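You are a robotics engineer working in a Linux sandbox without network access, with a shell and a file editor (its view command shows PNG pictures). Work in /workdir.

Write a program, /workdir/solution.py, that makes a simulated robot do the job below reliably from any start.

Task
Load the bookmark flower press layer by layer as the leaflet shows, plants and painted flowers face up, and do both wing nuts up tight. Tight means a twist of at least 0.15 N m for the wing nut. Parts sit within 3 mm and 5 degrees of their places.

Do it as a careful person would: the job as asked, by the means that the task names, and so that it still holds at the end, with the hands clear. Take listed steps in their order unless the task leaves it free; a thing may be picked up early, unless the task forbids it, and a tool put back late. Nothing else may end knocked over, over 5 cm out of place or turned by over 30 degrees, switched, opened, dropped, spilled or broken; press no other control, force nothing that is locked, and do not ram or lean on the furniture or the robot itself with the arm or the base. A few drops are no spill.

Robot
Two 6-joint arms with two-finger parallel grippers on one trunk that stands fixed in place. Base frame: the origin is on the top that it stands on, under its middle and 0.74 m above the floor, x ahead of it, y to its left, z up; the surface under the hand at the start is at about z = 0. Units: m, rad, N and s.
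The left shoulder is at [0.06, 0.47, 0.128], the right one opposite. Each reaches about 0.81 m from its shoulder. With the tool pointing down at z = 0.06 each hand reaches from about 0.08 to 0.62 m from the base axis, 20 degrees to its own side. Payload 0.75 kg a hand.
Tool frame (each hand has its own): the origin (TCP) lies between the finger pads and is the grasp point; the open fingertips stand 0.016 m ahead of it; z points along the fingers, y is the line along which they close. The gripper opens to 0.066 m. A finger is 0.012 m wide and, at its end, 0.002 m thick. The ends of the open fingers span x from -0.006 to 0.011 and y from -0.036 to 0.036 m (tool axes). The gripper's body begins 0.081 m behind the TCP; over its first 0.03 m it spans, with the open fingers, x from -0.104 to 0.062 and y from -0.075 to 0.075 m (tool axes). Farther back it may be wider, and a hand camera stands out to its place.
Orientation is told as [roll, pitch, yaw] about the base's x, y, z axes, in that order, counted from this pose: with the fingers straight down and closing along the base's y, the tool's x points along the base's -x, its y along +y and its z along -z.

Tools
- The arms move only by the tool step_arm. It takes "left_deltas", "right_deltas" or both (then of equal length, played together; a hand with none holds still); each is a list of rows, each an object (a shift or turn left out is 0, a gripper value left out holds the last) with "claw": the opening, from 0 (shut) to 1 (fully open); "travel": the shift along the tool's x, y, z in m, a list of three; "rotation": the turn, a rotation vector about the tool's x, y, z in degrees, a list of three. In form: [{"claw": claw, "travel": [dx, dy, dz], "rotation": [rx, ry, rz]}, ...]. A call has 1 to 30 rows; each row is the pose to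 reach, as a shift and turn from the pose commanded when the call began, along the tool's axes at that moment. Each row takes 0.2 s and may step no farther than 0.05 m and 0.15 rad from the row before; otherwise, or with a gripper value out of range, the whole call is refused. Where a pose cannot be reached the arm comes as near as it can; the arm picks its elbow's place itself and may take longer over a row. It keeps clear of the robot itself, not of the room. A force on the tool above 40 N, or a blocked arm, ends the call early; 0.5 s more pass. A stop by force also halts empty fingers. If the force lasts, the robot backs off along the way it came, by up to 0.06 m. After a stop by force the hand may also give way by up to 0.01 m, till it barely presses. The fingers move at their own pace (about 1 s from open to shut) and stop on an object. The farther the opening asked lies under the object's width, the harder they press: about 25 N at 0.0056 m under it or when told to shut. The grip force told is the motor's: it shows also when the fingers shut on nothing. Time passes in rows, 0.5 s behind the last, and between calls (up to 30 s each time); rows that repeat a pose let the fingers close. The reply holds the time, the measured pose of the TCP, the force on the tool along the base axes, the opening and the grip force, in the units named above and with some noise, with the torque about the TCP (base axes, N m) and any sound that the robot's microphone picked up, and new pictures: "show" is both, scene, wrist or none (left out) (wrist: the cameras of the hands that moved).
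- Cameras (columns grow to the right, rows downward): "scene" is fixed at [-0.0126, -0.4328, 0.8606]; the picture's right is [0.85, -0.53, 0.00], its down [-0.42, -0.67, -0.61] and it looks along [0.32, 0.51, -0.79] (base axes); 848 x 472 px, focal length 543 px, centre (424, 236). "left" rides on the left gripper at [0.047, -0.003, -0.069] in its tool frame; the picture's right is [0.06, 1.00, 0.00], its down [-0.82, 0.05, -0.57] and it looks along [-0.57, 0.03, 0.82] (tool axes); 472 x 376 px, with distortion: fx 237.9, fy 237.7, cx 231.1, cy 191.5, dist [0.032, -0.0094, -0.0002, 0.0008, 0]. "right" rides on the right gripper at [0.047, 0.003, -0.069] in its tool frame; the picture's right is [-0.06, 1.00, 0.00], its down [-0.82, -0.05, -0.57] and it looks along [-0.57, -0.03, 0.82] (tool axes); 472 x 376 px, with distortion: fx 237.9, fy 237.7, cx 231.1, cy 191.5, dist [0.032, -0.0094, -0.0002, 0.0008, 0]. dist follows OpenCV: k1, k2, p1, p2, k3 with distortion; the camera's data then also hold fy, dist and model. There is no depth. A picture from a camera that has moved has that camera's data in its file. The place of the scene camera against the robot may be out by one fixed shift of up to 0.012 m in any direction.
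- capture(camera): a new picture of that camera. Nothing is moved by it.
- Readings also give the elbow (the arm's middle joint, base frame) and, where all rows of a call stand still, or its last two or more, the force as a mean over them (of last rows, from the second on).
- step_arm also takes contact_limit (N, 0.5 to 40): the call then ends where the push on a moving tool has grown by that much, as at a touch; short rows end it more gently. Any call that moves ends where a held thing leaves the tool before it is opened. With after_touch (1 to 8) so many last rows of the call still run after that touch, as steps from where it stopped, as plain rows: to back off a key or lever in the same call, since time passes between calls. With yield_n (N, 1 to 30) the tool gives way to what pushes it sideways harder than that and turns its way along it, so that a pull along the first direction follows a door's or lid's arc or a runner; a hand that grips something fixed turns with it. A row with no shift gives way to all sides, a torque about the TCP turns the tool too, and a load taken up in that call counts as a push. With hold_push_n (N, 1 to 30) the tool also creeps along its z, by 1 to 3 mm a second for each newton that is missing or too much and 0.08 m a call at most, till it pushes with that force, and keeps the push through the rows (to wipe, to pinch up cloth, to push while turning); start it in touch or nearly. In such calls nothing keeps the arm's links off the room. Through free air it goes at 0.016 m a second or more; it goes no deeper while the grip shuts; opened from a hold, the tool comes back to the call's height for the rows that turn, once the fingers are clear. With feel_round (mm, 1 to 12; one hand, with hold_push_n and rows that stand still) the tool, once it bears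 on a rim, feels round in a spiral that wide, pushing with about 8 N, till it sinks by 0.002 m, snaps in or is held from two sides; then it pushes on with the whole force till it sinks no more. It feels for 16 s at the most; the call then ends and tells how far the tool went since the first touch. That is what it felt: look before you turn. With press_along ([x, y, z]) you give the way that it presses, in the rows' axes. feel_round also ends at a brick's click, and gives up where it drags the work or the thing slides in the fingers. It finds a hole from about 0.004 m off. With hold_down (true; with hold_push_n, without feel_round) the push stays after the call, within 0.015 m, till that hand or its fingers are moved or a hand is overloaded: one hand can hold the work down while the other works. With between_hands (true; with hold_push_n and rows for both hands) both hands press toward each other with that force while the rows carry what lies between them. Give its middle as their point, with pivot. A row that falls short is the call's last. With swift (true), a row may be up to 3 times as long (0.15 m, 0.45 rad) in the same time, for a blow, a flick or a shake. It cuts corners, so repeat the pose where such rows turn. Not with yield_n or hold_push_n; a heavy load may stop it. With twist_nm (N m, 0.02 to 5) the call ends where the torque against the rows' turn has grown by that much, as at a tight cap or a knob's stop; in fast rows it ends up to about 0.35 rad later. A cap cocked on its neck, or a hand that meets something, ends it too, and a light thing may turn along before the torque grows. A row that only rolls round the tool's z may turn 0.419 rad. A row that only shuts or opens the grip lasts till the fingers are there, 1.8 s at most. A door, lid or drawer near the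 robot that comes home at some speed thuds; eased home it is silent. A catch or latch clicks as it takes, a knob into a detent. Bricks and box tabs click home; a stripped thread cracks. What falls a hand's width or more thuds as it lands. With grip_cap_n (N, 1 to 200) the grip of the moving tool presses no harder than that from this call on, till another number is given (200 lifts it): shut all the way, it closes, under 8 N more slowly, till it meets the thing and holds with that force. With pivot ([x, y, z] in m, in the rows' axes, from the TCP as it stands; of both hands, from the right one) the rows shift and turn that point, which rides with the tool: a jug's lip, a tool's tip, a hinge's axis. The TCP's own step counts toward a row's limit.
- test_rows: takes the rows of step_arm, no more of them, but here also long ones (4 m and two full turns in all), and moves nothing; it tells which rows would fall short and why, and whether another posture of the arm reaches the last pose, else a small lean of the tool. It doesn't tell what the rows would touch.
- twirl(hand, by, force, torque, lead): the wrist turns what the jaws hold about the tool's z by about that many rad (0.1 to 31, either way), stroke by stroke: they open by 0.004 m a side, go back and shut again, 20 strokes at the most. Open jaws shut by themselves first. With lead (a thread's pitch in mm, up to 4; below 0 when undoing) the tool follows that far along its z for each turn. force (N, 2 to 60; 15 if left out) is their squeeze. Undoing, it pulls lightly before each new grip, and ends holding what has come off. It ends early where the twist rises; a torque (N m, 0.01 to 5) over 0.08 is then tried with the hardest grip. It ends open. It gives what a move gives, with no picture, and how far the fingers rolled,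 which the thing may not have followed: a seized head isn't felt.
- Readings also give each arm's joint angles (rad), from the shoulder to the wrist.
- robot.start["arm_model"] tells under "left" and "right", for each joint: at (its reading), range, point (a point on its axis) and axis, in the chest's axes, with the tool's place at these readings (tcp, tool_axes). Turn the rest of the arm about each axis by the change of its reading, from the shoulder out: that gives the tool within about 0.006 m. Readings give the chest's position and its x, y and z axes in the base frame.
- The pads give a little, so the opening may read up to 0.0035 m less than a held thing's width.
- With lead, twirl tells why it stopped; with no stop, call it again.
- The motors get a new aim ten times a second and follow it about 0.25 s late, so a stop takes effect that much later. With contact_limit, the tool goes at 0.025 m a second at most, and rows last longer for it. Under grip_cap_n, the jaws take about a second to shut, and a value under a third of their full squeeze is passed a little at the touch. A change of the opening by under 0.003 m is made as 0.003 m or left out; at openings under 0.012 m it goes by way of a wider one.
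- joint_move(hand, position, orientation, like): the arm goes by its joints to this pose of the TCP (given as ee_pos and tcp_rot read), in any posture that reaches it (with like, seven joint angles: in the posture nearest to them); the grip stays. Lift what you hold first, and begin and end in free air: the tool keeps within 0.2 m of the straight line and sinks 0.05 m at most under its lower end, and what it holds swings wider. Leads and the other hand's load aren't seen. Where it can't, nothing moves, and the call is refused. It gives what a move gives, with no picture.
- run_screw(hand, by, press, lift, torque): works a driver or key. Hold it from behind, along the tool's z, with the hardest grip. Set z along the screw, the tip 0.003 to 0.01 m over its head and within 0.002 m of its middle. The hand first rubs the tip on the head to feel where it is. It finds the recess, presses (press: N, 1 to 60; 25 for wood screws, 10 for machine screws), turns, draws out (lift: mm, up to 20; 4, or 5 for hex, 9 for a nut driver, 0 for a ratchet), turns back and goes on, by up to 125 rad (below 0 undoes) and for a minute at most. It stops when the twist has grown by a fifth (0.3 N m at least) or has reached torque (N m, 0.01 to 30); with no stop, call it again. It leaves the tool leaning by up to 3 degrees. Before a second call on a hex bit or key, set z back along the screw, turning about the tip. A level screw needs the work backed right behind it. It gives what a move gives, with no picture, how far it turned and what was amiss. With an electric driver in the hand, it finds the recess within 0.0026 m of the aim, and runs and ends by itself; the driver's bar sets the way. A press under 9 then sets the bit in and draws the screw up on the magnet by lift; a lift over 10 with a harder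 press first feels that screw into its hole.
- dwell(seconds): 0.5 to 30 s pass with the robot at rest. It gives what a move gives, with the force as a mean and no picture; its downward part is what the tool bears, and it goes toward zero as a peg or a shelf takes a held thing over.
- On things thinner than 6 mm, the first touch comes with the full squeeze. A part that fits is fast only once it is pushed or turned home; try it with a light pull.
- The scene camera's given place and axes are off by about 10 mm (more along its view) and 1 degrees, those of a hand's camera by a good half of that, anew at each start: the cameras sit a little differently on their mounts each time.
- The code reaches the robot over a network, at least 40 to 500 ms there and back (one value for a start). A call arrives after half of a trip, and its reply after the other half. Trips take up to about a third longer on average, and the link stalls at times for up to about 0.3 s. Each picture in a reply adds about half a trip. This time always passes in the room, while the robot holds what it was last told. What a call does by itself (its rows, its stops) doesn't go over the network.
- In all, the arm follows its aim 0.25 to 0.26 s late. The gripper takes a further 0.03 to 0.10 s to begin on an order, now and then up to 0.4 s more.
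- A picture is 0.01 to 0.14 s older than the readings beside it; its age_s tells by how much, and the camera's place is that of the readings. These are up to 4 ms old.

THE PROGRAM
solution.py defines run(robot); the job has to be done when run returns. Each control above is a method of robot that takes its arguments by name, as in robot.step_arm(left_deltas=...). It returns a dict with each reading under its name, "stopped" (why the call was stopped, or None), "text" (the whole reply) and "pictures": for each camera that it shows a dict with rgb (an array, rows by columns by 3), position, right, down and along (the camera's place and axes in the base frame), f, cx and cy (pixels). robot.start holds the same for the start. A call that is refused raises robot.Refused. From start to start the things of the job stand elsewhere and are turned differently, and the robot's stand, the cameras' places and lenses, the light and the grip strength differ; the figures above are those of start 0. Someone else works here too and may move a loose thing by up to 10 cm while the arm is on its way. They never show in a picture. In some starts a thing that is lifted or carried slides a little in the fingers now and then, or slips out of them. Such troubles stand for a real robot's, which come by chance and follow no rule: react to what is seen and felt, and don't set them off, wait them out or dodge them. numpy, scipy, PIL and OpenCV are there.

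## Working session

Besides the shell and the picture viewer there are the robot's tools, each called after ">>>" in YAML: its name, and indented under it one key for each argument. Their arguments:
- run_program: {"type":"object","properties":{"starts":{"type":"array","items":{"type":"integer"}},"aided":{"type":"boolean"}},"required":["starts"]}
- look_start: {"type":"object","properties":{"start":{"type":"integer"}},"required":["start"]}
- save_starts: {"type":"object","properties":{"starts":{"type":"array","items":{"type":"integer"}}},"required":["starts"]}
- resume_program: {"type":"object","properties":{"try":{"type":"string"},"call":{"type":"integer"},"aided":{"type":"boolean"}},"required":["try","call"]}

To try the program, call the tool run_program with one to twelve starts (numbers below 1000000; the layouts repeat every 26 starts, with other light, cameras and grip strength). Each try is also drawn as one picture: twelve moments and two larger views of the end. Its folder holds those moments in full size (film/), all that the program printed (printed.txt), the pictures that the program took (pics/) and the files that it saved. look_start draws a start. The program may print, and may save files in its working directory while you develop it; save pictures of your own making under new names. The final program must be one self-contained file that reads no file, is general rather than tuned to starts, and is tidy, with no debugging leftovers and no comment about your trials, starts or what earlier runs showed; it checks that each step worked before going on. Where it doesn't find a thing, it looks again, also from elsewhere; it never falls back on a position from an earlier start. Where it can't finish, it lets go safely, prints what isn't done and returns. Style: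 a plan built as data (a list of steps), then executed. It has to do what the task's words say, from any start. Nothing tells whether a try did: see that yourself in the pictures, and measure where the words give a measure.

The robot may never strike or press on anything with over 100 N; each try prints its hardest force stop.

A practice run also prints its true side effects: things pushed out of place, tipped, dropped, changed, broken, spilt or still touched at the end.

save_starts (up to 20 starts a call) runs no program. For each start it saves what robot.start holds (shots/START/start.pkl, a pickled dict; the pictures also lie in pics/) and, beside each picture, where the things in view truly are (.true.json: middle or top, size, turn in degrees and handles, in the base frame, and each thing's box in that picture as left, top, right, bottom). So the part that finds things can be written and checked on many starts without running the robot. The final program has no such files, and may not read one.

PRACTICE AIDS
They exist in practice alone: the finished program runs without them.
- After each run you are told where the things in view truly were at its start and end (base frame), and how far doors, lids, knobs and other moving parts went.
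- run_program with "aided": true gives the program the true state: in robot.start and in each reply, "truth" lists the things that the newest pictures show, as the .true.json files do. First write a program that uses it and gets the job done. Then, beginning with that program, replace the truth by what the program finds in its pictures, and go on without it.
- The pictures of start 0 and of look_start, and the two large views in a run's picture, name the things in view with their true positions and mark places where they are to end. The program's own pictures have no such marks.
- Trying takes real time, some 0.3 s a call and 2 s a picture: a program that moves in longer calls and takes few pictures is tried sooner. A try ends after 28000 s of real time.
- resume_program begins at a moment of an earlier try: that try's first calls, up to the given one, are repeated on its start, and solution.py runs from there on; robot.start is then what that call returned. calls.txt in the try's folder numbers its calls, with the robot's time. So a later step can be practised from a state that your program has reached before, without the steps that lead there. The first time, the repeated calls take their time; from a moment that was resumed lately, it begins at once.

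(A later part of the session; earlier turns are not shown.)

```bash
cd /workdir; cat src/n_nuts.py src/o_screw.py
```

```text
# ---------------------------------------------------------------- standing the wing nuts up

class NutHandler(Loader):
    """Fetches a wing nut; one that lies on its side is first stood up, so that it can be taken from above."""

    WIDTH, OPENING = 0.0327, 0.045
    LEANS = np.radians([-38, -30, -15, 0, 15, 30, 38, 46])
    HEADINGS = np.radians(np.arange(0, 360, 30))
    SPOTS = [(x, side * y) for side in (-1, 1) for x, y in
             ((-0.11, 0.08), (-0.11, 0.125), (-0.135, 0.1), (-0.08, 0.135), (0.07, 0.11), (0.08, 0.05))]

    def measure_nut(self, end):
        """Looks closely and from two sides at the nut that lies handiest for this end, and gives it."""
        for _ in range(6):
            part = max(self.known('wing nut'), key=lambda nut: end * nut.pose[1, 3] + (nut.pose[2, 2] > 0.9))
            self.parts.remove(part)
            choices = []
            for arm, heading in itertools.product(self.arms, self.HEADINGS):
                over = flat_frame(*part.middle, heading)
                looks = [over @ tool_at((0.015, 0, 0.05), 0.0, lean) for lean in (-0.3, 0.25)]
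                cost = sum(self.strain(arm, look, self.OPENING) for look in looks) + 0.3 * (arm not in self.busy)
                choices.append((cost + 0.1 * abs(wrap(heading + arm.side)), arm, looks))
            cost, arm, looks = min(choices, key=lambda choice: choice[0])
            if cost == np.inf:
                raise Trouble('a wing nut lies where no hand can get over it')
            self.use(arm)
            sightings = []
            for look in looks:
                seen = self.note(arm.over_to(look, claw=self.OPENING), 'wing nut')
                sightings += [new for new in seen if np.linalg.norm((new.middle - part.middle)[:2]) < 0.025][:1]
                if not sightings:
                    break
            if len(sightings) == 2:
                nut = sightings[1]
                nut.views = [sighting.view for sighting in sightings]
                pose, share = fit_nut(nut.views, [guess for s in sightings for guess in [s.pose] + s.guesses[:4]])
                trace('nut', pose[:3, 3] * 1e3, 'axis', pose[:3, 2], 'wings', pose[:3, 0], '%.2f' % share)
                if share > 0.55:
                    nut.pose = pose
                    return nut
        raise Trouble('the wing nut is not to be made out')

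    def tip_grasp(self, arm, pose, flip, lean):
        """The grasp across the ends of both wings, with the fingers clear of the floor."""
        slope = np.arcsin(flip * pose[2, 0])
        askew = np.clip(slope, -0.25, 0.25) * (abs(pose[2, 2]) < 0.9)
        over = flat_frame(*apply(pose, [0, 0, NUT.GRIP_HEIGHT]), yaw_of(pose) - flip * np.pi / 2)
        over = over @ frame(turn([slope - askew, 0, 0])) @ frame(None, (0, 0, -self.WIDTH / 2 * abs(np.sin(askew))))
        if pose[2, 2] > 0.9 and lean == 0:
            deep, shallow = np.array([0, 0, TIP - 0.007]), np.array([0, 0, TIP - 0.004])
        else:
            deep, shallow = np.array([0.003, 0, TIP - 0.006]), np.array([0.003 + 0.005 * np.sign(lean), 0, TIP])
        fingers = np.vstack([finger_points(gap, [0, 0.004]) for gap in (self.WIDTH, self.OPENING)])
        for point in np.linspace(deep, shallow, 13):
            tool = over @ tool_at((0, 0, 0), 0.0, lean) @ frame(None, -point)
            room = self.headroom(apply(tool, fingers))
            if room > 0.0004:
                break
        cost = 150 * max(0.0, point[2] - TIP + 0.002) if room > -0.0005 and abs(slope) < 0.5 else np.inf
        return Grasp(arm, tool, pose, self.WIDTH, self.OPENING, cost)

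    def pinch(self, arm, pose, heading, aside):
        """A grasp from straight above that takes a nut anyhow, as deep down by its hub as the floor allows."""
        hub = apply(pose, [0, 0, 0.004])
        tool = tool_at(hub, heading) @ frame(None, (aside - 0.003, 0, -TIP))
        across = apply(inverse(tool) @ pose, NUT.points)[:, 1]
        width = np.ptp(across)
        tool = tool @ frame(None, (0, across.min() + width / 2, 0))
        fingers = np.vstack([finger_points(gap, [0, 0.004]) for gap in np.linspace(0.01, width + 0.012, 5)])
        lift = 0.0008 - self.headroom(apply(tool, fingers))
        cost = 300 * max(0.0, lift + 0.004) + 60 * abs(aside) + 0.5 * abs(tool[:3, 1] @ pose[:3, 0])
        return Grasp(arm, shifted(tool, [0, 0, lift]), pose, None, width + 0.012, cost)

    def possible(self, nut, grasps):
        """Those of the grasps of a nut that can be made, the easiest first."""
        views = [view.copy() for view in nut.views]
        for view in views:
            NUT.hide(view, nut.pose, 2)
        kept = []
        for grasp in sorted(grasps, key=lambda grasp: grasp.cost)[:60]:
            arm, fingers = grasp.arm, apply(grasp.tool, finger_points(grasp.opening + 0.002, [0, 0.004]))
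            if grasp.cost < np.inf and arm.slack(shifted(grasp.tool, [0, 0, 0.09])) > 0.05:
                grasp.cost += self.strain(arm, grasp.tool, grasp.opening, nut) + 0.1 * (arm not in self.busy)
                grasp.cost += 2 * sum(cluttered(view, fingers) for view in views) + self.misgivings(grasp.tool)
                kept += [grasp] * int(grasp.cost < np.inf)
        return sorted(kept, key=lambda grasp: grasp.cost)

    @staticmethod
    def standing_lean(held):
        """The lean of the tool at which the nut in its fingers is upright."""
        return float(np.arctan2(-held[0, 2], -held[2, 2]))

    @staticmethod
    def set_down_pose(held, spot, heading, lean, gap):
        """The tool's pose with the held nut, or else the fingers, just over a spot of the mat."""
        tool = tool_at((0, 0, 0), heading, lean)
        lowest = apply(tool, np.vstack([apply(held, NUT.points), finger_points(gap, [0])]))[:, 2].min()
        middle = apply(tool @ held, NUT.MIDDLE)
        return shifted(tool, [spot[0] - middle[0], spot[1] - middle[1], MAT_TOP + 0.0003 - lowest])

    def set_downs(self, grasp, nut, end, tilt):
        """The places where a nut can be put down at this tilt (None: anyhow) and be taken on from, the easiest first."""
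        arm = grasp.arm
        wanted = 0.0 if tilt is None else wrap(self.standing_lean(grasp.held) + tilt)
        lean = float(np.clip(wanted, self.LEANS[0], self.LEANS[-1]))
        if abs(wanted - lean) > 0.4:
            return []
        others, places = self.blocks(arm, nut), []
        for spot, heading in itertools.product(self.spots, self.HEADINGS):
            if min(block.distance(np.array([[*spot, 0.015]])) for block in others) < 0.03:
                continue
            tool = self.set_down_pose(grasp.held, spot, heading, lean, self.WIDTH)
            cost = 4 * abs(wanted - lean) + self.strain(arm, tool, self.OPENING, nut)
            if cost == np.inf:
                continue
            if not tilt:
                onward = [(self.own_arm(end), tool_at((*spot, 0.028), heading + yaw)) for yaw in (0, np.pi)]
            else:
                lying = tool @ frame(turn([0, lean - wanted, 0])) @ grasp.held
                lying[:3, 3] += [*spot, MAT_TOP + 0.007] - apply(lying, NUT.MIDDLE)
                onward = [(arm, way.tool) for flip in (1, -1) for steep in self.LEANS[[0, -1]]
                          for way in [self.tip_grasp(arm, lying, flip, steep)]
                          if abs(self.standing_lean(way.held)) < 1.0]
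            cost += min((self.strain(hand, pose, self.OPENING, nut) for hand, pose in onward), default=np.inf)
            if cost < np.inf:
                places.append((cost + 0.1 * abs(wrap(yaw_of(tool) - yaw_of(grasp.tool))), spot, heading, lean))
        return sorted(places)

    def plan_shift(self, nut, grasps, end):
        """The grasp and the tilt for putting a nut down: upright, else on its side in a handier way, else anyhow."""
        options = []
        for grasp, tilt in itertools.product(grasps, (0, np.pi / 2, -np.pi / 2)):
            wanted = wrap(self.standing_lean(grasp.held) + tilt)
            beyond = abs(wanted - np.clip(wanted, self.LEANS[0], self.LEANS[-1]))
            if beyond < 0.4:
                options.append((grasp.cost + 2 * beyond + 0.2 * abs(wanted) + 0.8 * (tilt != 0), grasp, tilt))
        ways = itertools.product(self.arms, np.radians(np.arange(0, 360, 15)), (0, -0.003, 0.003))
        pinches = self.possible(nut, [self.pinch(arm, nut.pose, heading, aside) for arm, heading, aside in ways])
        options += [(grasp.cost + 1.5, grasp, None) for grasp in pinches]
        for cost, grasp, tilt in sorted(options, key=lambda option: option[0])[:12]:
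            if self.set_downs(grasp, nut, end, tilt):
                trace('plan', '%.2f' % cost, tilt, 'pinch %.2f' % pinches[0].cost if pinches else None)
                return grasp, tilt
        raise Trouble('a wing nut lies where no hand can take it')

    def take_nut(self, nut, grasp, force):
        """Picks the nut up; tells whether it was still where it had been measured."""
        arm = grasp.arm
        self.use(arm)
        self.parts.remove(nut)
        view = arm.over_to(shifted(grasp.tool, [0, 0, 0.03]), claw=grasp.opening)
        if fit_outline([view], NUT, nut.pose, 0.3 * NUT_SPREAD, (4, 3, 2, 2))[1] < 0.5:
            self.note(view, 'wing nut')
            return False
        pose, _, _ = fit_outline([view], NUT, nut.pose, np.array([0.002] * 2 + [0.0005] + [0.02] * 3), (4, 3, 2, 2))
        trace('take nut', arm.hand, 'lean %.0f' % np.degrees(np.arcsin(grasp.tool[2, 0])), 'moved', difference(pose, nut.pose) * 1e3, 'grip', apply(grasp.held, [0, 0, NUT.GRIP_HEIGHT]) * 1e3, grasp.cost)
        grasp.tool = pose @ inverse(grasp.held)
        self.close_on(grasp, force)
        self.carried = grasp
        self.see_held(grasp, NUT, arm.go_and_look(shifted(arm.pose, [0, 0, 0.025]), pace=0.008))
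        return True

    def put_nut_down(self, grasp, end, tilt):
        arm = grasp.arm
        for _ in range(5):
            places = self.set_downs(grasp, None, end, tilt) or self.set_downs(grasp, None, end, None)
            if not places:
                break
            cost, spot, heading, lean = places[0]
            trace('set down', spot, np.degrees([heading, lean, self.standing_lean(grasp.held)]), tilt, cost)
            view = arm.over_to(shifted(self.set_down_pose(grasp.held, spot, heading, lean, self.WIDTH), [0, 0, 0.03]))
            self.see_held(grasp, NUT, view)
            NUT.hide(view, view.tool @ grasp.held)
            around = np.vstack([radius * circle(24)[0] for radius in (0.008, 0.016, 0.024)]) + [*spot, MAT_TOP]
            if cluttered(view, around) > 0.08:
                self.spots.remove(spot)
                continue
            tool = self.set_down_pose(grasp.held, spot, heading, lean, self.WIDTH)
            tool[2, 3] += 0.0 if grasp.width else 0.002
            arm.go(shifted(tool, [0, 0, 0.001]), pace=0.005)
            arm.settle(tool, [apply(grasp.held, NUT.MIDDLE)], (0.003, 0.0005, 0.05), tries=6)
            self.carried = None
            arm.grip(self.WIDTH + 0.006)
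            arm.grip(self.OPENING)
            self.note(arm.go_and_look(shifted(arm.pose, [0, 0, 0.04]), pace=0.008), 'wing nut')
            return
        raise Trouble('there is no free spot for the wing nut')

    def fetch_nut(self, end):
        """Ends with a nut held upright, from above, by the arm on that side."""
        self.spots = list(self.SPOTS)
        for _ in range(10):
            nut = self.measure_nut(end)
            if nut.pose[2, 2] > 0.995 and min(np.linalg.norm((nut.middle - self.bolt(e))[:2]) for e in (-1, 1)) < 0.003:
                raise Trouble('the wing nut stands on a bolt already')
            ways = itertools.product(self.arms, (1, -1), self.LEANS)
            grasps = self.possible(nut, [self.tip_grasp(arm, nut.pose, flip, lean) for arm, flip, lean in ways])
            ready = [grasp for grasp in grasps if grasp.arm.side == end and grasp.tool[2, 2] < -0.98 and grasp.cost < 1.0]
            if ready and nut.pose[2, 2] > 0.98:
                if self.take_nut(nut, ready[0], 25):
                    return ready[0]
                continue
            grasp, tilt = self.plan_shift(nut, grasps, end)
            if self.take_nut(nut, grasp, 10):
                self.put_nut_down(grasp, end, tilt)
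        raise Trouble('the wing nut does not come to stand upright')


# ---------------------------------------------------------------- doing the wing nuts up

class Screwed:
    """A wing nut on its bolt: the arm that turns it, its pose, and the angle it has been turned by."""

    PITCH = 0.001
    FREE_HEIGHT = BOLT_TOP - 0.0018

    def __init__(self, arm, pose):
        self.arm, self.pose = arm, flat_frame(*pose[:3, 3], yaw_of(pose))
        self.turned = max(0.0, 2 * np.pi * (self.FREE_HEIGHT - pose[2, 3]) / self.PITCH)

    def turn(self, angle):
        self.turned += angle
        self.pose = self.pose @ flat_frame(0, 0, -self.PITCH * angle / (2 * np.pi), -angle)


class Fastener(NutHandler):
    """Starts a wing nut on its bolt, then runs it down and tightens it while the other hand holds the press.

    The nut is run down by the ends of its wings. That grip twists out before the nut is tight, so for the
    last part the fingers stand between the wings and push their faces.
    """

    PUSH_GAP, CLEAR_GAP, FINGER_MIDDLE, PUSH_ANGLE = 0.018, 0.043, 0.002, 0.75
    TOOL_OVER_NUT = 0.0208
    ROLL, FAST, SLOW = 2.6, 0.41, 0.14
    SQUARE = 0.05
    SNUG, TIGHT = 0.12, 0.36

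    def over_bolt(self, arm, end, roll):
        """The tool straight down over a bolt, with its last joint at this angle."""
        place = (*self.bolt(end)[:2], 0.09)
        joints = arm.joints_for(tool_at(place, 0.0))
        if joints is None:
            raise Trouble(f'the {arm.hand} hand cannot reach its bolt')
        joints[5] = arm.clockwise * roll
        return tool_at(place, yaw_of(arm.pose_at(joints)) + np.pi)

    def set_on_bolt(self, grasp, end):
        """Lowers a held nut onto the bolt's tip; tells whether it sits there, and square."""
        arm = grasp.arm

        def tool(bottom):
            yaw = yaw_of(self.over_bolt(arm, end, -self.ROLL) @ grasp.held)
            return flat_frame(*self.bolt(end)[:2], bottom, yaw) @ inverse(grasp.held)

        if angle_between(grasp.held[:3, 2], [0, 0, -1]) > 0.09:
            raise Trouble('the wing nut has tipped in the fingers')
        view = arm.over_to(tool(BOLT_TOP + 0.035))
        self.see_held(grasp, NUT, view)
        NUT.hide(view, view.tool @ grasp.held)
        if not self.see_press(view):
            raise Trouble('the press is not where it was')
        self.see_held(grasp, NUT, arm.go_and_look(tool(BOLT_TOP + 0.007), pace=0.008))
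        for _ in range(3):
            mouths = apply(grasp.held, NUT.mouths())
            arm.settle(tool(BOLT_TOP), mouths, (0.0005, 0.0015, 0.018), above=0.004)
            if self.see_held(grasp, NUT, arm.look()) < 0.0006:
                break
        arm.dip(mouths, Screwed.FREE_HEIGHT)
        self.see_held(grasp, NUT, arm.look())
        pose = arm.pose @ grasp.held
        error = pose[:3, 3] - self.bolt(end)
        trace('dipped', error * 1e3, pose[:2, 2] * 1e3, arm.force)
        return error[2] < -0.0007 and np.linalg.norm(error[:2]) < 0.002 and np.linalg.norm(pose[:2, 2]) < self.SQUARE

    def start_nut(self, grasp, end):
        """Sets a held nut on its bolt, gives it most of a turn and lets go."""
        arm = grasp.arm
        self.use(arm)
        for _ in range(5):
            if self.set_on_bolt(grasp, end):
                self.carried, self.brought, before = None, grasp, arm.roll
                self.see_held(grasp, NUT, arm.look(arm.roll_to(self.ROLL, 0.25, show=True)))
                nut = self.nuts[end] = Screwed(arm, arm.pose @ grasp.held)
                nut.turned = arm.roll - before
                trace('started', (nut.pose[:3, 3] - self.bolt(end)) * 1e3, (arm.pose @ grasp.held)[:2, 2] * 1e3, arm.force, arm.twist)
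                arm.grip(self.CLEAR_GAP)
                return nut
            arm.rise(arm.pose[2, 3] + 0.012, pace=0.004)
        raise Trouble('the wing nut does not go onto its bolt')

    def steady_press(self, end):
        """The hand on the other side takes the top board by its end, leaning out of the turning hand's sweep."""
        arm = self.own_arm(-end)
        top = shifted(self.press, [0, 0, self.stack_top - BASE_TOP]) @ flat_frame(0, 0, 0, (end < 0) * np.pi)
        tool = top @ tool_at((-0.075, 0, -0.009), 0.0, 0.8) @ frame(None, (-0.003, 0, 0.004 - TIP))
        self.busy.add(arm)
        before = self.press
        if not self.see_press(arm.over_to(shifted(tool, [0, 0, 0.035]), claw=FULL_GAP)):
            raise Trouble('the press is not where it was')
        moved = self.press @ inverse(before)
        self.close_on(Grasp(arm, moved @ tool, moved @ top, 2 * BOARD.half[1], FULL_GAP), 25)
        arm.bear_down(0.015)

    @staticmethod
    def see_nut_on_bolt(views, guess):
        """The pose of a nut that stands on a bolt near the guess; None where there is none."""
        spread = np.array([0.002, 0.002, 0.0015, 0.004, 0.004, 0.15])
        fits = [fit_outline(views, NUT, guess, spread, (6, 4, 3, 2, 2))[:2]]
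        turned = [guess @ flat_frame(0, 0, 0, yaw) for yaw in np.arange(0, np.pi, 0.1)]
        for view in views[::-1]:
            if max(fit[1] for fit in fits) < 0.7:
                fits.append(fit_outline(views, NUT, NUT.slide(view, turned, 25), 2 * spread, (6, 4, 3, 2, 2))[:2])
        pose, share = max(fits, key=lambda fit: fit[1])
        trace('on bolt', pose[:3, 3] * 1e3, 'off', (pose - guess)[:3, 3] * 1e3, '%.0f' % np.degrees(wrap(yaw_of(pose) - yaw_of(guess), np.pi)), ['%.2f' % fit[1] for fit in fits])
        return flat_frame(*pose[:3, 3], yaw_of(pose)) if share > 0.75 or share > 0.45 and is_brass(views[-1], pose) else None

    def come_round(self, nut, across, lowest, offset=0.0):
        """Opens the hand and winds it round to the first angle above lowest at which it meets the wings.

        across is the angle from the wings to the tool's x, and offset where along that x the nut is to be.
        """
        arm = nut.arm
        first = arm.look()
        for _ in range(3):
            roll = lowest + (arm.roll + yaw_of(arm.pose) - yaw_of(nut.pose) - across - lowest) % np.pi
            view = arm.look(arm.roll_to(roll, self.FAST, claw=self.CLEAR_GAP, show=True))
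            pose = self.see_nut_on_bolt([first, view], nut.pose)
            if pose is None:
                first = arm.look(arm.roll_to(roll - 2 * np.sign(roll), self.FAST, show=True))
                continue
            nut.pose = pose
            askew = wrap(yaw_of(pose) + across - yaw_of(arm.pose), np.pi)
            if abs(askew) < 0.15:
                tool = tool_at(pose[:3, 3] + [0, 0, self.TOOL_OVER_NUT], yaw_of(arm.pose) + np.pi + askew)
                aim = arm.aim
                arm.settle(tool @ frame(None, (-offset, 0, 0)), [(0, 0, 0.009)], (0.0013, 0.002, 0.05), tries=8)
                if arm.aim is not aim:
                    arm.bear_down(0.0)
                return
        raise Trouble('the wing nut does not stand on its bolt')

    def stroke(self, nut, angle, pace, **options):
        """Shuts the fingers on the ends of the wings and turns them; tells whether the nut went along freely."""
        arm, before = nut.arm, nut.arm.roll
        try:
            arm.roll_to(before + angle, pace, hold=1, claw=0.0, **options)
            free = abs(arm.gap - self.WIDTH) < 0.004
        except Trouble:
            free = False
        nut.turn(arm.roll - before)
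        trace('stroke', '%.2f of %.2f' % (arm.roll - before, angle), 'turned %.1f' % nut.turned, free, 'twist %.2f' % arm.twist, 'gap %.1f' % (arm.gap * 1e3), arm.force)
        if not free:
            arm.grip(self.CLEAR_GAP)
        return free

    def run_down(self, nut):
        """Turns a nut till it bears; tells whether it is then down on its washer, rather than jammed higher up."""
        seat, stopped_at = self.stack_top + WASHER.height, -np.inf
        for _ in range(30):
            self.come_round(nut, np.pi / 2, -self.ROLL)
            wary = nut.turned < max(10, stopped_at + 1) or nut.pose[2, 3] < seat + 0.001
            if not self.stroke(nut, self.ROLL - nut.arm.roll, self.SLOW if wary else self.FAST, twist_nm=self.SNUG):
                if nut.pose[2, 3] < seat + 0.0015:
                    return True
                if nut.turned < stopped_at + 1:
                    return False
                stopped_at = nut.turned
        raise Trouble('the wing nut does not run down')

    def back_off(self, nut, end):
        """Unscrews a jammed nut and lifts it off its bolt; gives the grasp on it."""
        arm, grasp = nut.arm, self.brought
        for _ in range(20):
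            self.come_round(nut, np.pi / 2, self.ROLL + 0.2 - np.pi)
            angle = arm.roll + self.ROLL
            if -0.5 < nut.turned - angle < 1.5:
                angle = nut.turned - 1.5
            if self.stroke(nut, -angle, 0.25) and nut.turned < 0:
                grasp.held = inverse(arm.pose) @ nut.pose
                self.carried = grasp
                del self.nuts[end]
                arm.rise(arm.pose[2, 3] + 0.012, pace=0.003)
                self.own_arm(-end).grip(FULL_GAP)
                self.see_held(grasp, NUT, arm.look())
                return grasp
        raise Trouble('the jammed wing nut does not come off')

    def wrench(self, arm):
        """Turns on in small steps till the twist is reached; gives the twist that the nut has borne twice."""
        twists = [0.0, 0.0]
        while min(twists[-2:]) < self.TIGHT and len(twists) < 20 and arm.roll < self.ROLL + 0.3:
            arm.swivel(0.03 if twists[-1] < self.TIGHT else 0.002, self.FINGER_MIDDLE, 0.015)
            twists.append(arm.twist)
            trace('wrench', 'roll %.3f' % arm.roll, 'lag', (arm.aim - arm.joints) * 1e3, 'twist %.2f' % arm.twist, 'gap %.1f' % (arm.gap * 1e3), arm.force)
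        return min(twists[-2:])

    def tighten(self, nut):
        """Pushes the faces of the wings round till the nut is tight; gives the twist."""
        arm = nut.arm
        for _ in range(8):
            self.come_round(nut, 0.0, -self.ROLL, self.FINGER_MIDDLE)
            arm.grip(self.PUSH_GAP)
            before = arm.roll
            try:
                arm.swivel(self.ROLL - before, self.FINGER_MIDDLE, 0.06, twist_nm=self.SNUG)
                bears = arm.twist > self.SNUG + 0.05
            except Trouble:
                bears = True
            twist = self.wrench(arm) if bears else 0.0
            nut.turn(max(0.0, arm.roll - before - self.PUSH_ANGLE))
            trace('pushed', '%.2f' % (arm.roll - before), twist)
            arm.grip(self.CLEAR_GAP)
            if twist >= self.TIGHT:
                return twist
        raise Trouble('the wing nut does not come tight')

    def return_to_nut(self, end):
        """Looks whether a nut stands on this bolt, and if so brings the open hand down round it."""
        arm, known = self.own_arm(end), self.nuts.pop(end, None)
        self.use(arm)
        for rolls in ((-1.5, 1.5), (-2.5, 0.5))[:2 if known else 1]:
            views = [arm.over_to(shifted(self.over_bolt(arm, end, rolls[0]), [0, 0, 0.02]), claw=self.CLEAR_GAP),
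                     arm.look(arm.roll_to(rolls[1], self.FAST, show=True))]
            guess = known.pose if known else flat_frame(*self.bolt(end)[:2], Screwed.FREE_HEIGHT, 0.0)
            pose = self.see_nut_on_bolt(views, guess)
            if pose is not None:
                nut = self.nuts[end] = known or Screwed(arm, pose)
                nut.pose = pose
                arm.go(frame(arm.pose[:3, :3], pose[:3, 3] + [0, 0, self.TOOL_OVER_NUT]), pace=0.006)
                arm.bear_down(0.0)
                return nut
        return None

    def let_go(self):
        """Opens both hands where they are and lifts them clear."""
        for arm in self.arms:
            arm.sag = arm.SAG.copy()
            arm.grip(FULL_GAP)
        for arm in self.arms:
            arm.rise(TRAVEL_HEIGHT + 0.01, pace=0.015)

    def fasten(self, kind, end):
        """Does the wing nut at this end up tight, fetching it first if it is not on its bolt yet."""
        if self.retrying:
            self.take_stock(kind, end)
        nut = self.return_to_nut(end) if self.retrying or end in self.nuts else None
        nut = nut or self.start_nut(self.fetch_nut(end), end)
        for _ in range(4):
            self.steady_press(end)
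            if self.run_down(nut):
                twist = self.tighten(nut)
                self.let_go()
                self.see_press(nut.arm.look())
                print(f'The {nut.arm.hand} wing nut is tight with {twist:.2f} N m.')
                return
            nut = self.start_nut(self.back_off(nut, end), end)
        raise Trouble('the wing nut jams on its bolt')
```

```bash
cd /workdir; cat src/z_main.py src/w_debug.py src/g_room.py src/f_find.py
```

```text
# ---------------------------------------------------------------- the job

RIGHT, LEFT = -1, 1

PLAN = [
    ('lay', 'card', 0),
    ('lay', 'pansy sheet', 0),
    ('lay', 'blotter', 0),
    ('lay', 'card', 0),
    ('lay', 'fern sheet', 0),
    ('lay', 'blotter', 0),
    ('lay', 'top board', 0),
    ('lay', 'washer', RIGHT),
    ('lay', 'washer', LEFT),
    ('fasten', 'wing nut', RIGHT),
    ('fasten', 'wing nut', LEFT),
    ('fasten', 'wing nut', RIGHT),
]


class Job(Fastener):
    """Carries the steps out, and takes a step up again after a mishap."""

    TRIES = 7

    def free_hands(self):
        """Puts down what is still held, then opens the hands and lifts them."""
        grasp, self.carried = self.carried, None
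        if grasp is not None and grasp.holds:
            self.put_back(grasp)
        self.let_go()

    def carry_out(self, action, kind, end):
        for attempt in range(self.TRIES):
            try:
                self.retrying = attempt > 0
                if self.retrying:
                    self.free_hands()
                return getattr(self, action)(kind, end)
            except Trouble as trouble:
                trace('TROUBLE', trouble)
                show_truth('')
                print(f'{kind}: {trouble}')
        raise Trouble(f'the {kind} did not go into its place')


def run(robot):
    job = Job(robot)
    left = list(PLAN)
    try:
        job.calibrate()
        while left:
            trace('=== STEP', left[0])
            job.carry_out(*left[0])
            show_truth('press', left[0][1])
            left.pop(0)
            save_state(job, len(PLAN) - len(left))
    except Trouble as trouble:
        print(f'Stopped, since {trouble}. Not done:', ', '.join(f'{action} {kind}' for action, kind, _ in left))
    try:
        job.free_hands()
        for arm in job.arms:
            job.rest(arm)
    except Trouble as trouble:
        print(f'The hands may not be clear: {trouble}')


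DEBUG = {'calls': 0, 'log': None, 'views': 0, 'time': 0}


def trace(*words, view=None):
    if DEBUG.get('offline'):
        return
    if DEBUG['log'] is None:
        DEBUG['log'] = open('trace.txt', 'w', buffering=1)
        os.makedirs('views', exist_ok=True)
    text = ' '.join(np.array2string(w, precision=1 if np.abs(w).max() > 0.9 else 3, suppress_small=True, max_line_width=300)
                    if isinstance(w, np.ndarray) and w.size else str(w) for w in words)
    if view is not None:
        DEBUG['views'] += 1
        view.number = DEBUG['views']
        state = dict(view.__dict__, rgb=view.rgb.astype(np.uint8), hidden=np.packbits(view.hidden))
        pickle.dump(state, open('views/%03d.pkl' % DEBUG['views'], 'wb'))
        text = 'v%d ' % DEBUG['views'] + text
    DEBUG['log'].write('c%d t%.0f %s\n' % (DEBUG['calls'], DEBUG['time'], text))


def record(control, arguments, reply):
    DEBUG['calls'] += 1
    DEBUG['time'] = reply.get('time', 0)
    if 'truth' in reply:
        DEBUG['truth'] = reply['truth']
    plain = ('_ee_pos', '_tcp_rot', '_contact_force', '_torque', '_finger_gap', '_grip_force', '_joint angles', '_elbow',
             'chest ', 'time:', 'joints allow', 'pictures', '_mean force', 'truth', 'taken')
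    extra = [line for line in reply['text'].split('\n') if line and not any(p in line[:30] for p in plain)]
    if extra or reply['stopped']:
        trace('NOTE', control, reply['stopped'], extra)


def show_truth(*names):
    for t in DEBUG.get('truth', []):
        if any(n in t['name'] for n in names):
            trace('   TRUTH', t['name'], t['centre'], t.get('yaw'), t.get('tilt'), {k: v for k, v in t.items() if k not in ('name', 'centre', 'yaw', 'tilt', 'size', 'box', 'foot_top_z')} or '')


class _Saver(pickle.Pickler):
    def persistent_id(self, obj):
        if obj is self.robot:
            return 'robot'
        for name, value in globals().items():
            if value is obj and name.isupper() and not isinstance(obj, (int, float, str, tuple, list, dict, np.ndarray)):
                return name
        if isinstance(obj, type) and globals().get(obj.__name__) is obj and obj.__name__ != 'Rotation':
            return obj.__name__
        return None


def save_state(job, label):
    with open('state_%s.pkl' % label, 'wb') as file:
        saver = _Saver(file)
        saver.robot = job.rig.robot
        saver.dump((DEBUG['calls'], job))
    trace('STATE', label, 'saved at call', DEBUG['calls'])


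def load_state(robot, path):
    class Loader_(pickle.Unpickler):
        def persistent_load(self, name):
            return robot if name == 'robot' else globals()[name]
    DEBUG['calls'], job = Loader_(open(path, 'rb')).load()
    return job


def trace_joints(arm, rows):
    if DEBUG.get('offline'):
        return
    if 'jlog' not in DEBUG:
        DEBUG['jlog'] = open('joints.txt', 'w', buffering=1)
    last = DEBUG.get('last' + arm.hand, (arm.aim, arm.joints))
    DEBUG['last' + arm.hand] = (arm.aim.copy(), arm.joints.copy())
    f = lambda v: ' '.join('%6.1f' % x for x in v * 1e3)
    DEBUG['jlog'].write('c%d %s n%d daim %s | dq %s | lag %s | sag %s | gap %.1f F %s\n' % (DEBUG['calls'], arm.hand[0], len(rows), f(arm.aim - last[0]), f(arm.joints - last[1]), f(arm.aim - arm.joints), f(arm.sag), arm.gap * 1e3, arm.force))


# ---------------------------------------------------------------- keeping clear

def box_points(low, high, step):
    """Points over the faces of a box."""
    axes = [np.linspace(a, b, int(np.ceil((b - a) / step)) + 1) for a, b in zip(low, high)]
    points = np.stack(np.meshgrid(*axes), -1).reshape(-1, 3)
    return points[(np.isclose(points, low) | np.isclose(points, high)).any(1)]


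BODY = np.vstack([box_points((-0.036, -0.075, -0.111), (0.036, 0.075, -0.081), 0.02),
                  box_points((0.035, -0.016, -0.095), (0.064, 0.016, -0.06), 0.02),
                  box_points((-0.118, -0.026, -0.16), (-0.04, 0.026, -0.1), 0.02),
                  box_points((-0.04, -0.04, -0.24), (0.04, 0.04, -0.111), 0.03)])


def finger_points(gap, depths=(0, 0.004, 0.008, 0.014, 0.021, 0.03, 0.04, 0.05, 0.065, 0.08)):
    """Points over both fingers at these distances from their ends, in the tool's frame."""
    return np.array([(x, side * (gap / 2 + y), TIP - depth) for depth in depths for side in (-1, 1)
                     for x in np.linspace(max(-0.002 - 0.35 * depth, -0.022), min(0.0085 + 0.19 * depth, 0.022), 3)
                     for y in (0, min(0.002 + 0.49 * depth, 0.025))])


class Block:
    """A box to keep clear of."""

    def __init__(self, pose, low, high):
        self.back = inverse(pose @ frame(None, (np.array(low) + high) / 2))
        self.half = (np.array(high) - low) / 2

    def distance(self, points):
        beyond = np.abs(apply(self.back, points)) - self.half
        return float((np.linalg.norm(np.maximum(beyond, 0), axis=1) + np.minimum(beyond.max(1), 0)).min())


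def cluttered(view, points):
    """The share of the points at which the picture shows something other than bare mat or table."""
    pixels = view.project(points)
    colours = sample(cv2.medianBlur(view.rgb, 5), pixels)
    taken = ~materials(colours)['ground'] & (colours.max(1) > 45) & (blueness(colours) < 0.12)
    return float((taken & view.clear(pixels)).mean())


LEAFLET = Block(frame(turn([0, np.radians(20), 0]), (MAT_HALF[0] + 0.002, 0, 0)), (0, -0.23, 0), (0.1, 0.23, 0.3))


# ---------------------------------------------------------------- finding parts

SHAPES = {'card': STRIP, 'pansy sheet': STRIP, 'blotter': STRIP, 'fern sheet': STRIP,
          'top board': BOARD, 'base': BASE, 'washer': WASHER, 'wing nut': NUT}
RAIL_TOP, BOARD_TOP = 0.017, 0.058
ON_MAT = np.array([0.01, 0.01, 1e-5, 1e-4, 1e-4, 0.1])


class Part:
    """A thing that was seen: what it is, its pose over the mat, and the picture that showed it."""

    def __init__(self, kind, pose, view, guesses=()):
        self.kind, self.pose, self.view, self.guesses = kind, pose, view, list(guesses)
        self.shape = SHAPES[kind]

    @property
    def middle(self):
        return apply(self.pose, np.mean(self.shape.box, 0))


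def materials(rgb):
    """Masks of what the colours may be made of."""
    shape = rgb.shape[:-1]
    hsv = cv2.cvtColor(np.asarray(rgb, np.float32).reshape(-1, 1, 3) / 255, cv2.COLOR_RGB2HSV).reshape(*shape, 3)
    hue, colour, light = hsv[..., 0], hsv[..., 1], hsv[..., 2]

    def hues(low, high):
        return (hue - low) % 360 < high - low

    return {'ground': is_mat(rgb) | (is_table(rgb) & (colour > 0.1) & (colour < 0.4)),
            'wood': hues(20, 42) & (colour > 0.28) & (colour < 0.7) & (light > 0.3),
            'pink': hues(310, 370) & (colour > 0.14) & (colour < 0.42) & (light > 0.45),
            'white': (colour < 0.21) & (light > 0.55),
            'grey': (colour < 0.22) & (light > 0.25),
            'green': hues(75, 150) & (colour > 0.28),
            'violet': hues(250, 345) & (colour > 0.42) & (light > 0.3),
            'brass': hues(39, 68) & (colour > 0.62) & (light > 0.14),
            'paint': (hues(-15, 14) | hues(45, 65)) & (colour > 0.6) & (light > 0.4)}


class TopView:
    """A picture laid out flat at one height, as seen from above."""

    def __init__(self, view, z, step, reach):
        height = view.pose[2, 3] - z
        self.middle = view.pose[:2, 3] + 0.8 * height * view.pose[:2, 2]
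        self.step, self.size = step, 2 * int(min(reach, 2.2 * height) / step)
        self.spots = self.place(np.stack(np.meshgrid(*[np.arange(self.size)] * 2), -1))
        points = np.concatenate([self.spots, np.full((self.size, self.size, 1), z)], -1)
        pixels = view.project(points).astype(np.float32)
        self.rgb = cv2.remap(view.rgb, pixels[..., 0], pixels[..., 1], cv2.INTER_LINEAR)
        self.clear = view.clear(pixels) & (apply(inverse(view.pose), points)[..., 2] > 0.02)
        self.clear &= np.linalg.norm(self.spots - view.pose[:2, 3], axis=-1) < 2.6 * height

    def place(self, cells):
        return self.middle + (np.asarray(cells) - self.size / 2) * self.step

    def oblongs(self, evidence, half):
        """Places and yaws of oblongs of this size; evidence is above zero on them and below it on the ground."""
        image = np.dstack([evidence, np.maximum(evidence, 0)]).astype(np.float32) * self.clear[..., None]
        inner = tuple(int(n) | 1 for n in 2 * half / self.step)
        outer = tuple(n + 2 * int(0.008 / self.step) for n in inner)
        best, yaws = np.zeros(evidence.shape, np.float32), np.zeros(evidence.shape)
        for yaw in range(0, 180, 5):
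            matrix = cv2.getRotationMatrix2D((self.size / 2, self.size / 2), yaw, 1)
            turned = cv2.warpAffine(image, matrix, evidence.shape)
            inside = cv2.boxFilter(turned, -1, inner, normalize=False, borderType=cv2.BORDER_CONSTANT)
            around = cv2.boxFilter(turned[..., 1], -1, outer, normalize=False, borderType=cv2.BORDER_CONSTANT)
            score = (inside[..., 0] - 1.5 * (around - inside[..., 1])) / np.prod(inner)
            score = cv2.warpAffine(score, matrix, evidence.shape, flags=cv2.WARP_INVERSE_MAP | cv2.INTER_LINEAR)
            yaws[score > best] = np.radians(yaw)
            best = np.maximum(best, score)
        found = []
        while best.max() > 0.25 and len(found) < 5:
            at = np.unravel_index(best.argmax(), best.shape)
            found.append((*self.spots[at], yaws[at]))
            local = (self.spots - self.spots[at]) @ turn([0, 0, yaws[at]])[:2, :2]
            best[(np.abs(local) < half * [1.7, 1.5]).all(-1)] = 0
        return found


def shares_on(view, points):
    """How much of the points shows, and the shares of the materials there."""
    pixels = view.project(points)
    shown = view.clear(pixels) & (apply(inverse(view.pose), points)[:, 2] > 0.02)
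    masks = materials(sample(view.rgb, pixels))
    return shown.mean(), {name: (mask & shown).sum() / max(shown.sum(), 1) for name, mask in masks.items()}


def is_grained(view, pose):
    """Whether a slab's face is streaked along its length, as wood is and card is not."""
    x, y = np.meshgrid(np.linspace(-0.06, 0.06, 32), np.linspace(-0.021, 0.021, 15), indexing='ij')
    pixels = view.project(apply(pose, np.stack([x, y, 0 * x], -1))).reshape(8, 4, 15, 2)
    whole = view.clear(pixels).all((1, 2))
    if whole.sum() < 3:
        return False
    profiles = np.log(sample(view.rgb, pixels[whole]).sum(-1).mean(1) + 1).T
    smooth = np.vander(y[0], 3) @ np.polyfit(y[0], profiles, 2)
    return np.median((profiles - smooth).std(0)) > 0.035


def slab_kind(view, pose):
    """What a slab is, told by its face; None where too little of it shows."""
    shown, share = shares_on(view, apply(pose, STRIP.face()))
    if shown < 0.5:
        return None
    if share['pink'] > 0.75:
        return 'blotter'
    if share['white'] > 0.35 and max(share['green'], share['violet']) > 0.04:
        return 'fern sheet' if share['green'] > share['violet'] else 'pansy sheet'
    if share['wood'] > 0.5 and share['paint'] > 0.05:
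        return 'top board'
    return 'card' if share['wood'] > 0.8 else None


def has_bolts(view, pose, stack_top):
    """Whether a slab at this pose has the bolts standing on it."""
    press = flat_frame(*pose[:2, 3], BASE_TOP, yaw_of(pose))
    looks = [shares_on(view, apply(press, shaft)) for shaft in Bolts(stack_top).shafts()]
    return any(shown > 0.5 and share['grey'] > 0.6 for shown, share in looks)


def fit_lying(views, shape, guess):
    """The pose of a flat part that lies still, laid level where it is so, and the share of its outline that fits."""
    pose, share, cover = fit_outline(views, shape, guess, np.array([0.01, 0.01, 0.008, 0.08, 0.08, 0.1]))
    levels = np.array([BOARD_TOP, RAIL_TOP, MAT_TOP, 0.0]) + shape.height
    level = levels[np.abs(levels - pose[2, 3]).argmin()]
    if abs(level - pose[2, 3]) < 0.002 + 3 * np.sqrt(cover[2, 2]):
        eye = views[0].pose[:3, 3]
        middle = eye + (pose[:3, 3] - eye) * (level - eye[2]) / (pose[2, 3] - eye[2])
        flat, flat_share, _ = fit_outline(views, shape, flat_frame(*middle, yaw_of(pose)),
                                          np.array([0.005, 0.005, 1e-5, 1e-4, 1e-4, 0.05]), (5, 3, 2, 1.5))
        if flat_share > share - 0.08:
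            return flat, flat_share
    return pose, share


def fit_held(view, shape, held):
    """How a part sits in the fingers, searched from how it sat before, and the share of its outline that fits."""
    pinch = frame(None, (0.003, 0, 0.011))
    if shape is WASHER:
        spread, pitches, enough = np.array([0.001, 0.001, 0.001, 0.03, 0.2, 0.02]), (0, -0.3, 0.3, -0.6, 0.6), 0.9
    else:
        spread, pitches, enough = np.array([0.004, 0.001, 0.005, 0.03, 0.06, 0.02]), (0, 0.12, -0.12, 0.26, -0.26), 0.7
    fits = []
    for slide in ((0, 0, 0), (0, 0, 0.003), (-0.006, 0, 0.002), (0.006, 0, 0.002)):
        for pitch in pitches:
            guess = view.tool @ pinch @ frame(turn([0, pitch, 0]), slide) @ inverse(pinch) @ held
            pose, share, _ = fit_outline([view], shape, guess, spread * (1 + any(slide)), (8, 4, 2, 1.5), view.tool)
            fits.append((inverse(view.tool) @ pose, share))
            if share > enough:
                break
        best = max(fits, key=lambda fit: fit[1] - 0.15 * angle_between(fit[0][:3, 2], held[:3, 2]))
        if best[1] > 0.7:
            break
    return best


def slab_guesses(view, z):
    above = TopView(view, z, 0.002, 0.42)
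    masks = materials(above.rgb)
    faces = (masks['wood'] | masks['paint'], masks['pink'], masks['white'] | masks['green'] | masks['violet'])
    return [flat_frame(x, y, z, yaw) for face in faces
            for x, y, yaw in above.oblongs(1.0 * face - (masks['ground'] & ~face), STRIP.half + 0.001)]


def find_slabs(view, floor):
    """The boards and sheets that a picture shows lying at about this height."""
    parts = []
    for guess in slab_guesses(view, floor + 0.008):
        kind = slab_kind(view, guess)
        if kind is None:
            continue
        pose, share = fit_lying([view], SHAPES[kind], guess)
        if share > 0.6 and -0.002 < pose[2, 3] < 0.09 and slab_kind(view, pose) == kind:
            if kind != 'card' or not is_grained(view, pose):
                parts.append(Part(kind, pose, view))
    return parts


def find_presses(view, kind, stack_top):
    """The poses at which a picture shows the press with this kind of layer on top."""
    for guess in slab_guesses(view, stack_top):
        if slab_kind(view, guess) == ('card' if kind == 'base' else kind):
            pose, share, _ = fit_outline([view], SHAPES[kind], guess, ON_MAT)
            if share > 0.5 and has_bolts(view, pose, stack_top):
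                yield flat_frame(*pose[:2, 3], BASE_TOP, np.pi / 2 + wrap(yaw_of(pose) - np.pi / 2, np.pi))


def find_washers(view, floor):
    above = TopView(view, floor + 0.004, 0.001, 0.25)
    grey = np.float32(materials(above.rgb)['grey'] & ~is_table(above.rgb) & above.clear)
    radius = np.hypot(*np.meshgrid(*[np.arange(-16, 17)] * 2))
    face, around = (radius > 4) & (radius < 8.6), (radius > 12) & (radius < 16)
    score = cv2.filter2D(grey, -1, np.float32(face / face.sum() - around / around.sum()))
    parts = []
    for _ in range(6):
        at = np.unravel_index(score.argmax(), score.shape)
        if score[at] < 0.55:
            break
        score[np.linalg.norm(above.spots - above.spots[at], axis=-1) < 0.015] = 0
        pose, share = fit_lying([view], WASHER, flat_frame(*above.spots[at], floor + 0.004, 0))
        if share > 0.6 and -0.004 < pose[2, 3] < 0.07:
            parts.append(Part('washer', pose, view))
    return parts


NUT_SPREAD = np.array([0.006, 0.006, 0.006, 0.3, 0.3, 0.3])


def brass_blobs(view):
    """For each patch of brass its pixels: as they are, and with the pale glare that adjoins them."""
    soft = cv2.GaussianBlur(view.rgb, (0, 0), 0.7)
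    brass = materials(soft)['brass'] & (view.hidden == 0)
    patches, count = ndimage.label(ndimage.binary_dilation(brass, iterations=2))
    warm, _ = ndimage.label(brass | ((brassiness(soft) > 0.2) & (view.hidden == 0)))
    for number in range(1, count + 1):
        patch = brass & (patches == number)
        if patch.sum() >= 15:
            yield [np.argwhere(mask)[:, ::-1].astype(float) for mask in (patch, np.isin(warm, warm[patch]))]


def fit_nut(views, guesses):
    """The best of the fits from these guesses: the pose and the share of its outline that fits."""
    fits = [fit_outline(views, NUT, guess, NUT_SPREAD, (6, 4, 3, 2, 2))[:2] for guess in guesses]
    return max(fits, key=lambda fit: fit[1], default=(None, 0.0))


def is_brass(view, pose):
    """Whether the picture is brass-coloured where a nut at this pose would show."""
    colours = view.rgb[(NUT.mask(view, pose) > 0) & (view.hidden == 0)]
    least = np.where(brassiness(colours) > 0.6, 0.57, 0.645)
    yellow = (colours[:, 1] - colours[:, 2] > least * (colours[:, 0] - colours[:, 2])) & (brassiness(colours) > 0.2)
    return len(colours) > 20 and yellow.mean() > 0.45


def find_nuts(view, floor):
    parts = []
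    for blobs in brass_blobs(view):
        if np.linalg.norm(view.on_level(blobs[0].mean(0), floor) - view.pose[:3, 3]) < 0.42:
            guesses = [guess for blob in blobs for guess in NUT.guesses(view, blob, floor, 4)]
            pose, share = fit_nut([view], guesses)
            if share > 0.55 and is_brass(view, pose):
                parts.append((share, Part('wing nut', pose, view, guesses)))
    parts = [part for _, part in sorted(parts, key=lambda found: -found[0])]
    return [part for rank, part in enumerate(parts)
            if all(np.linalg.norm(part.middle - better.middle) > 0.015 for better in parts[:rank])]
```

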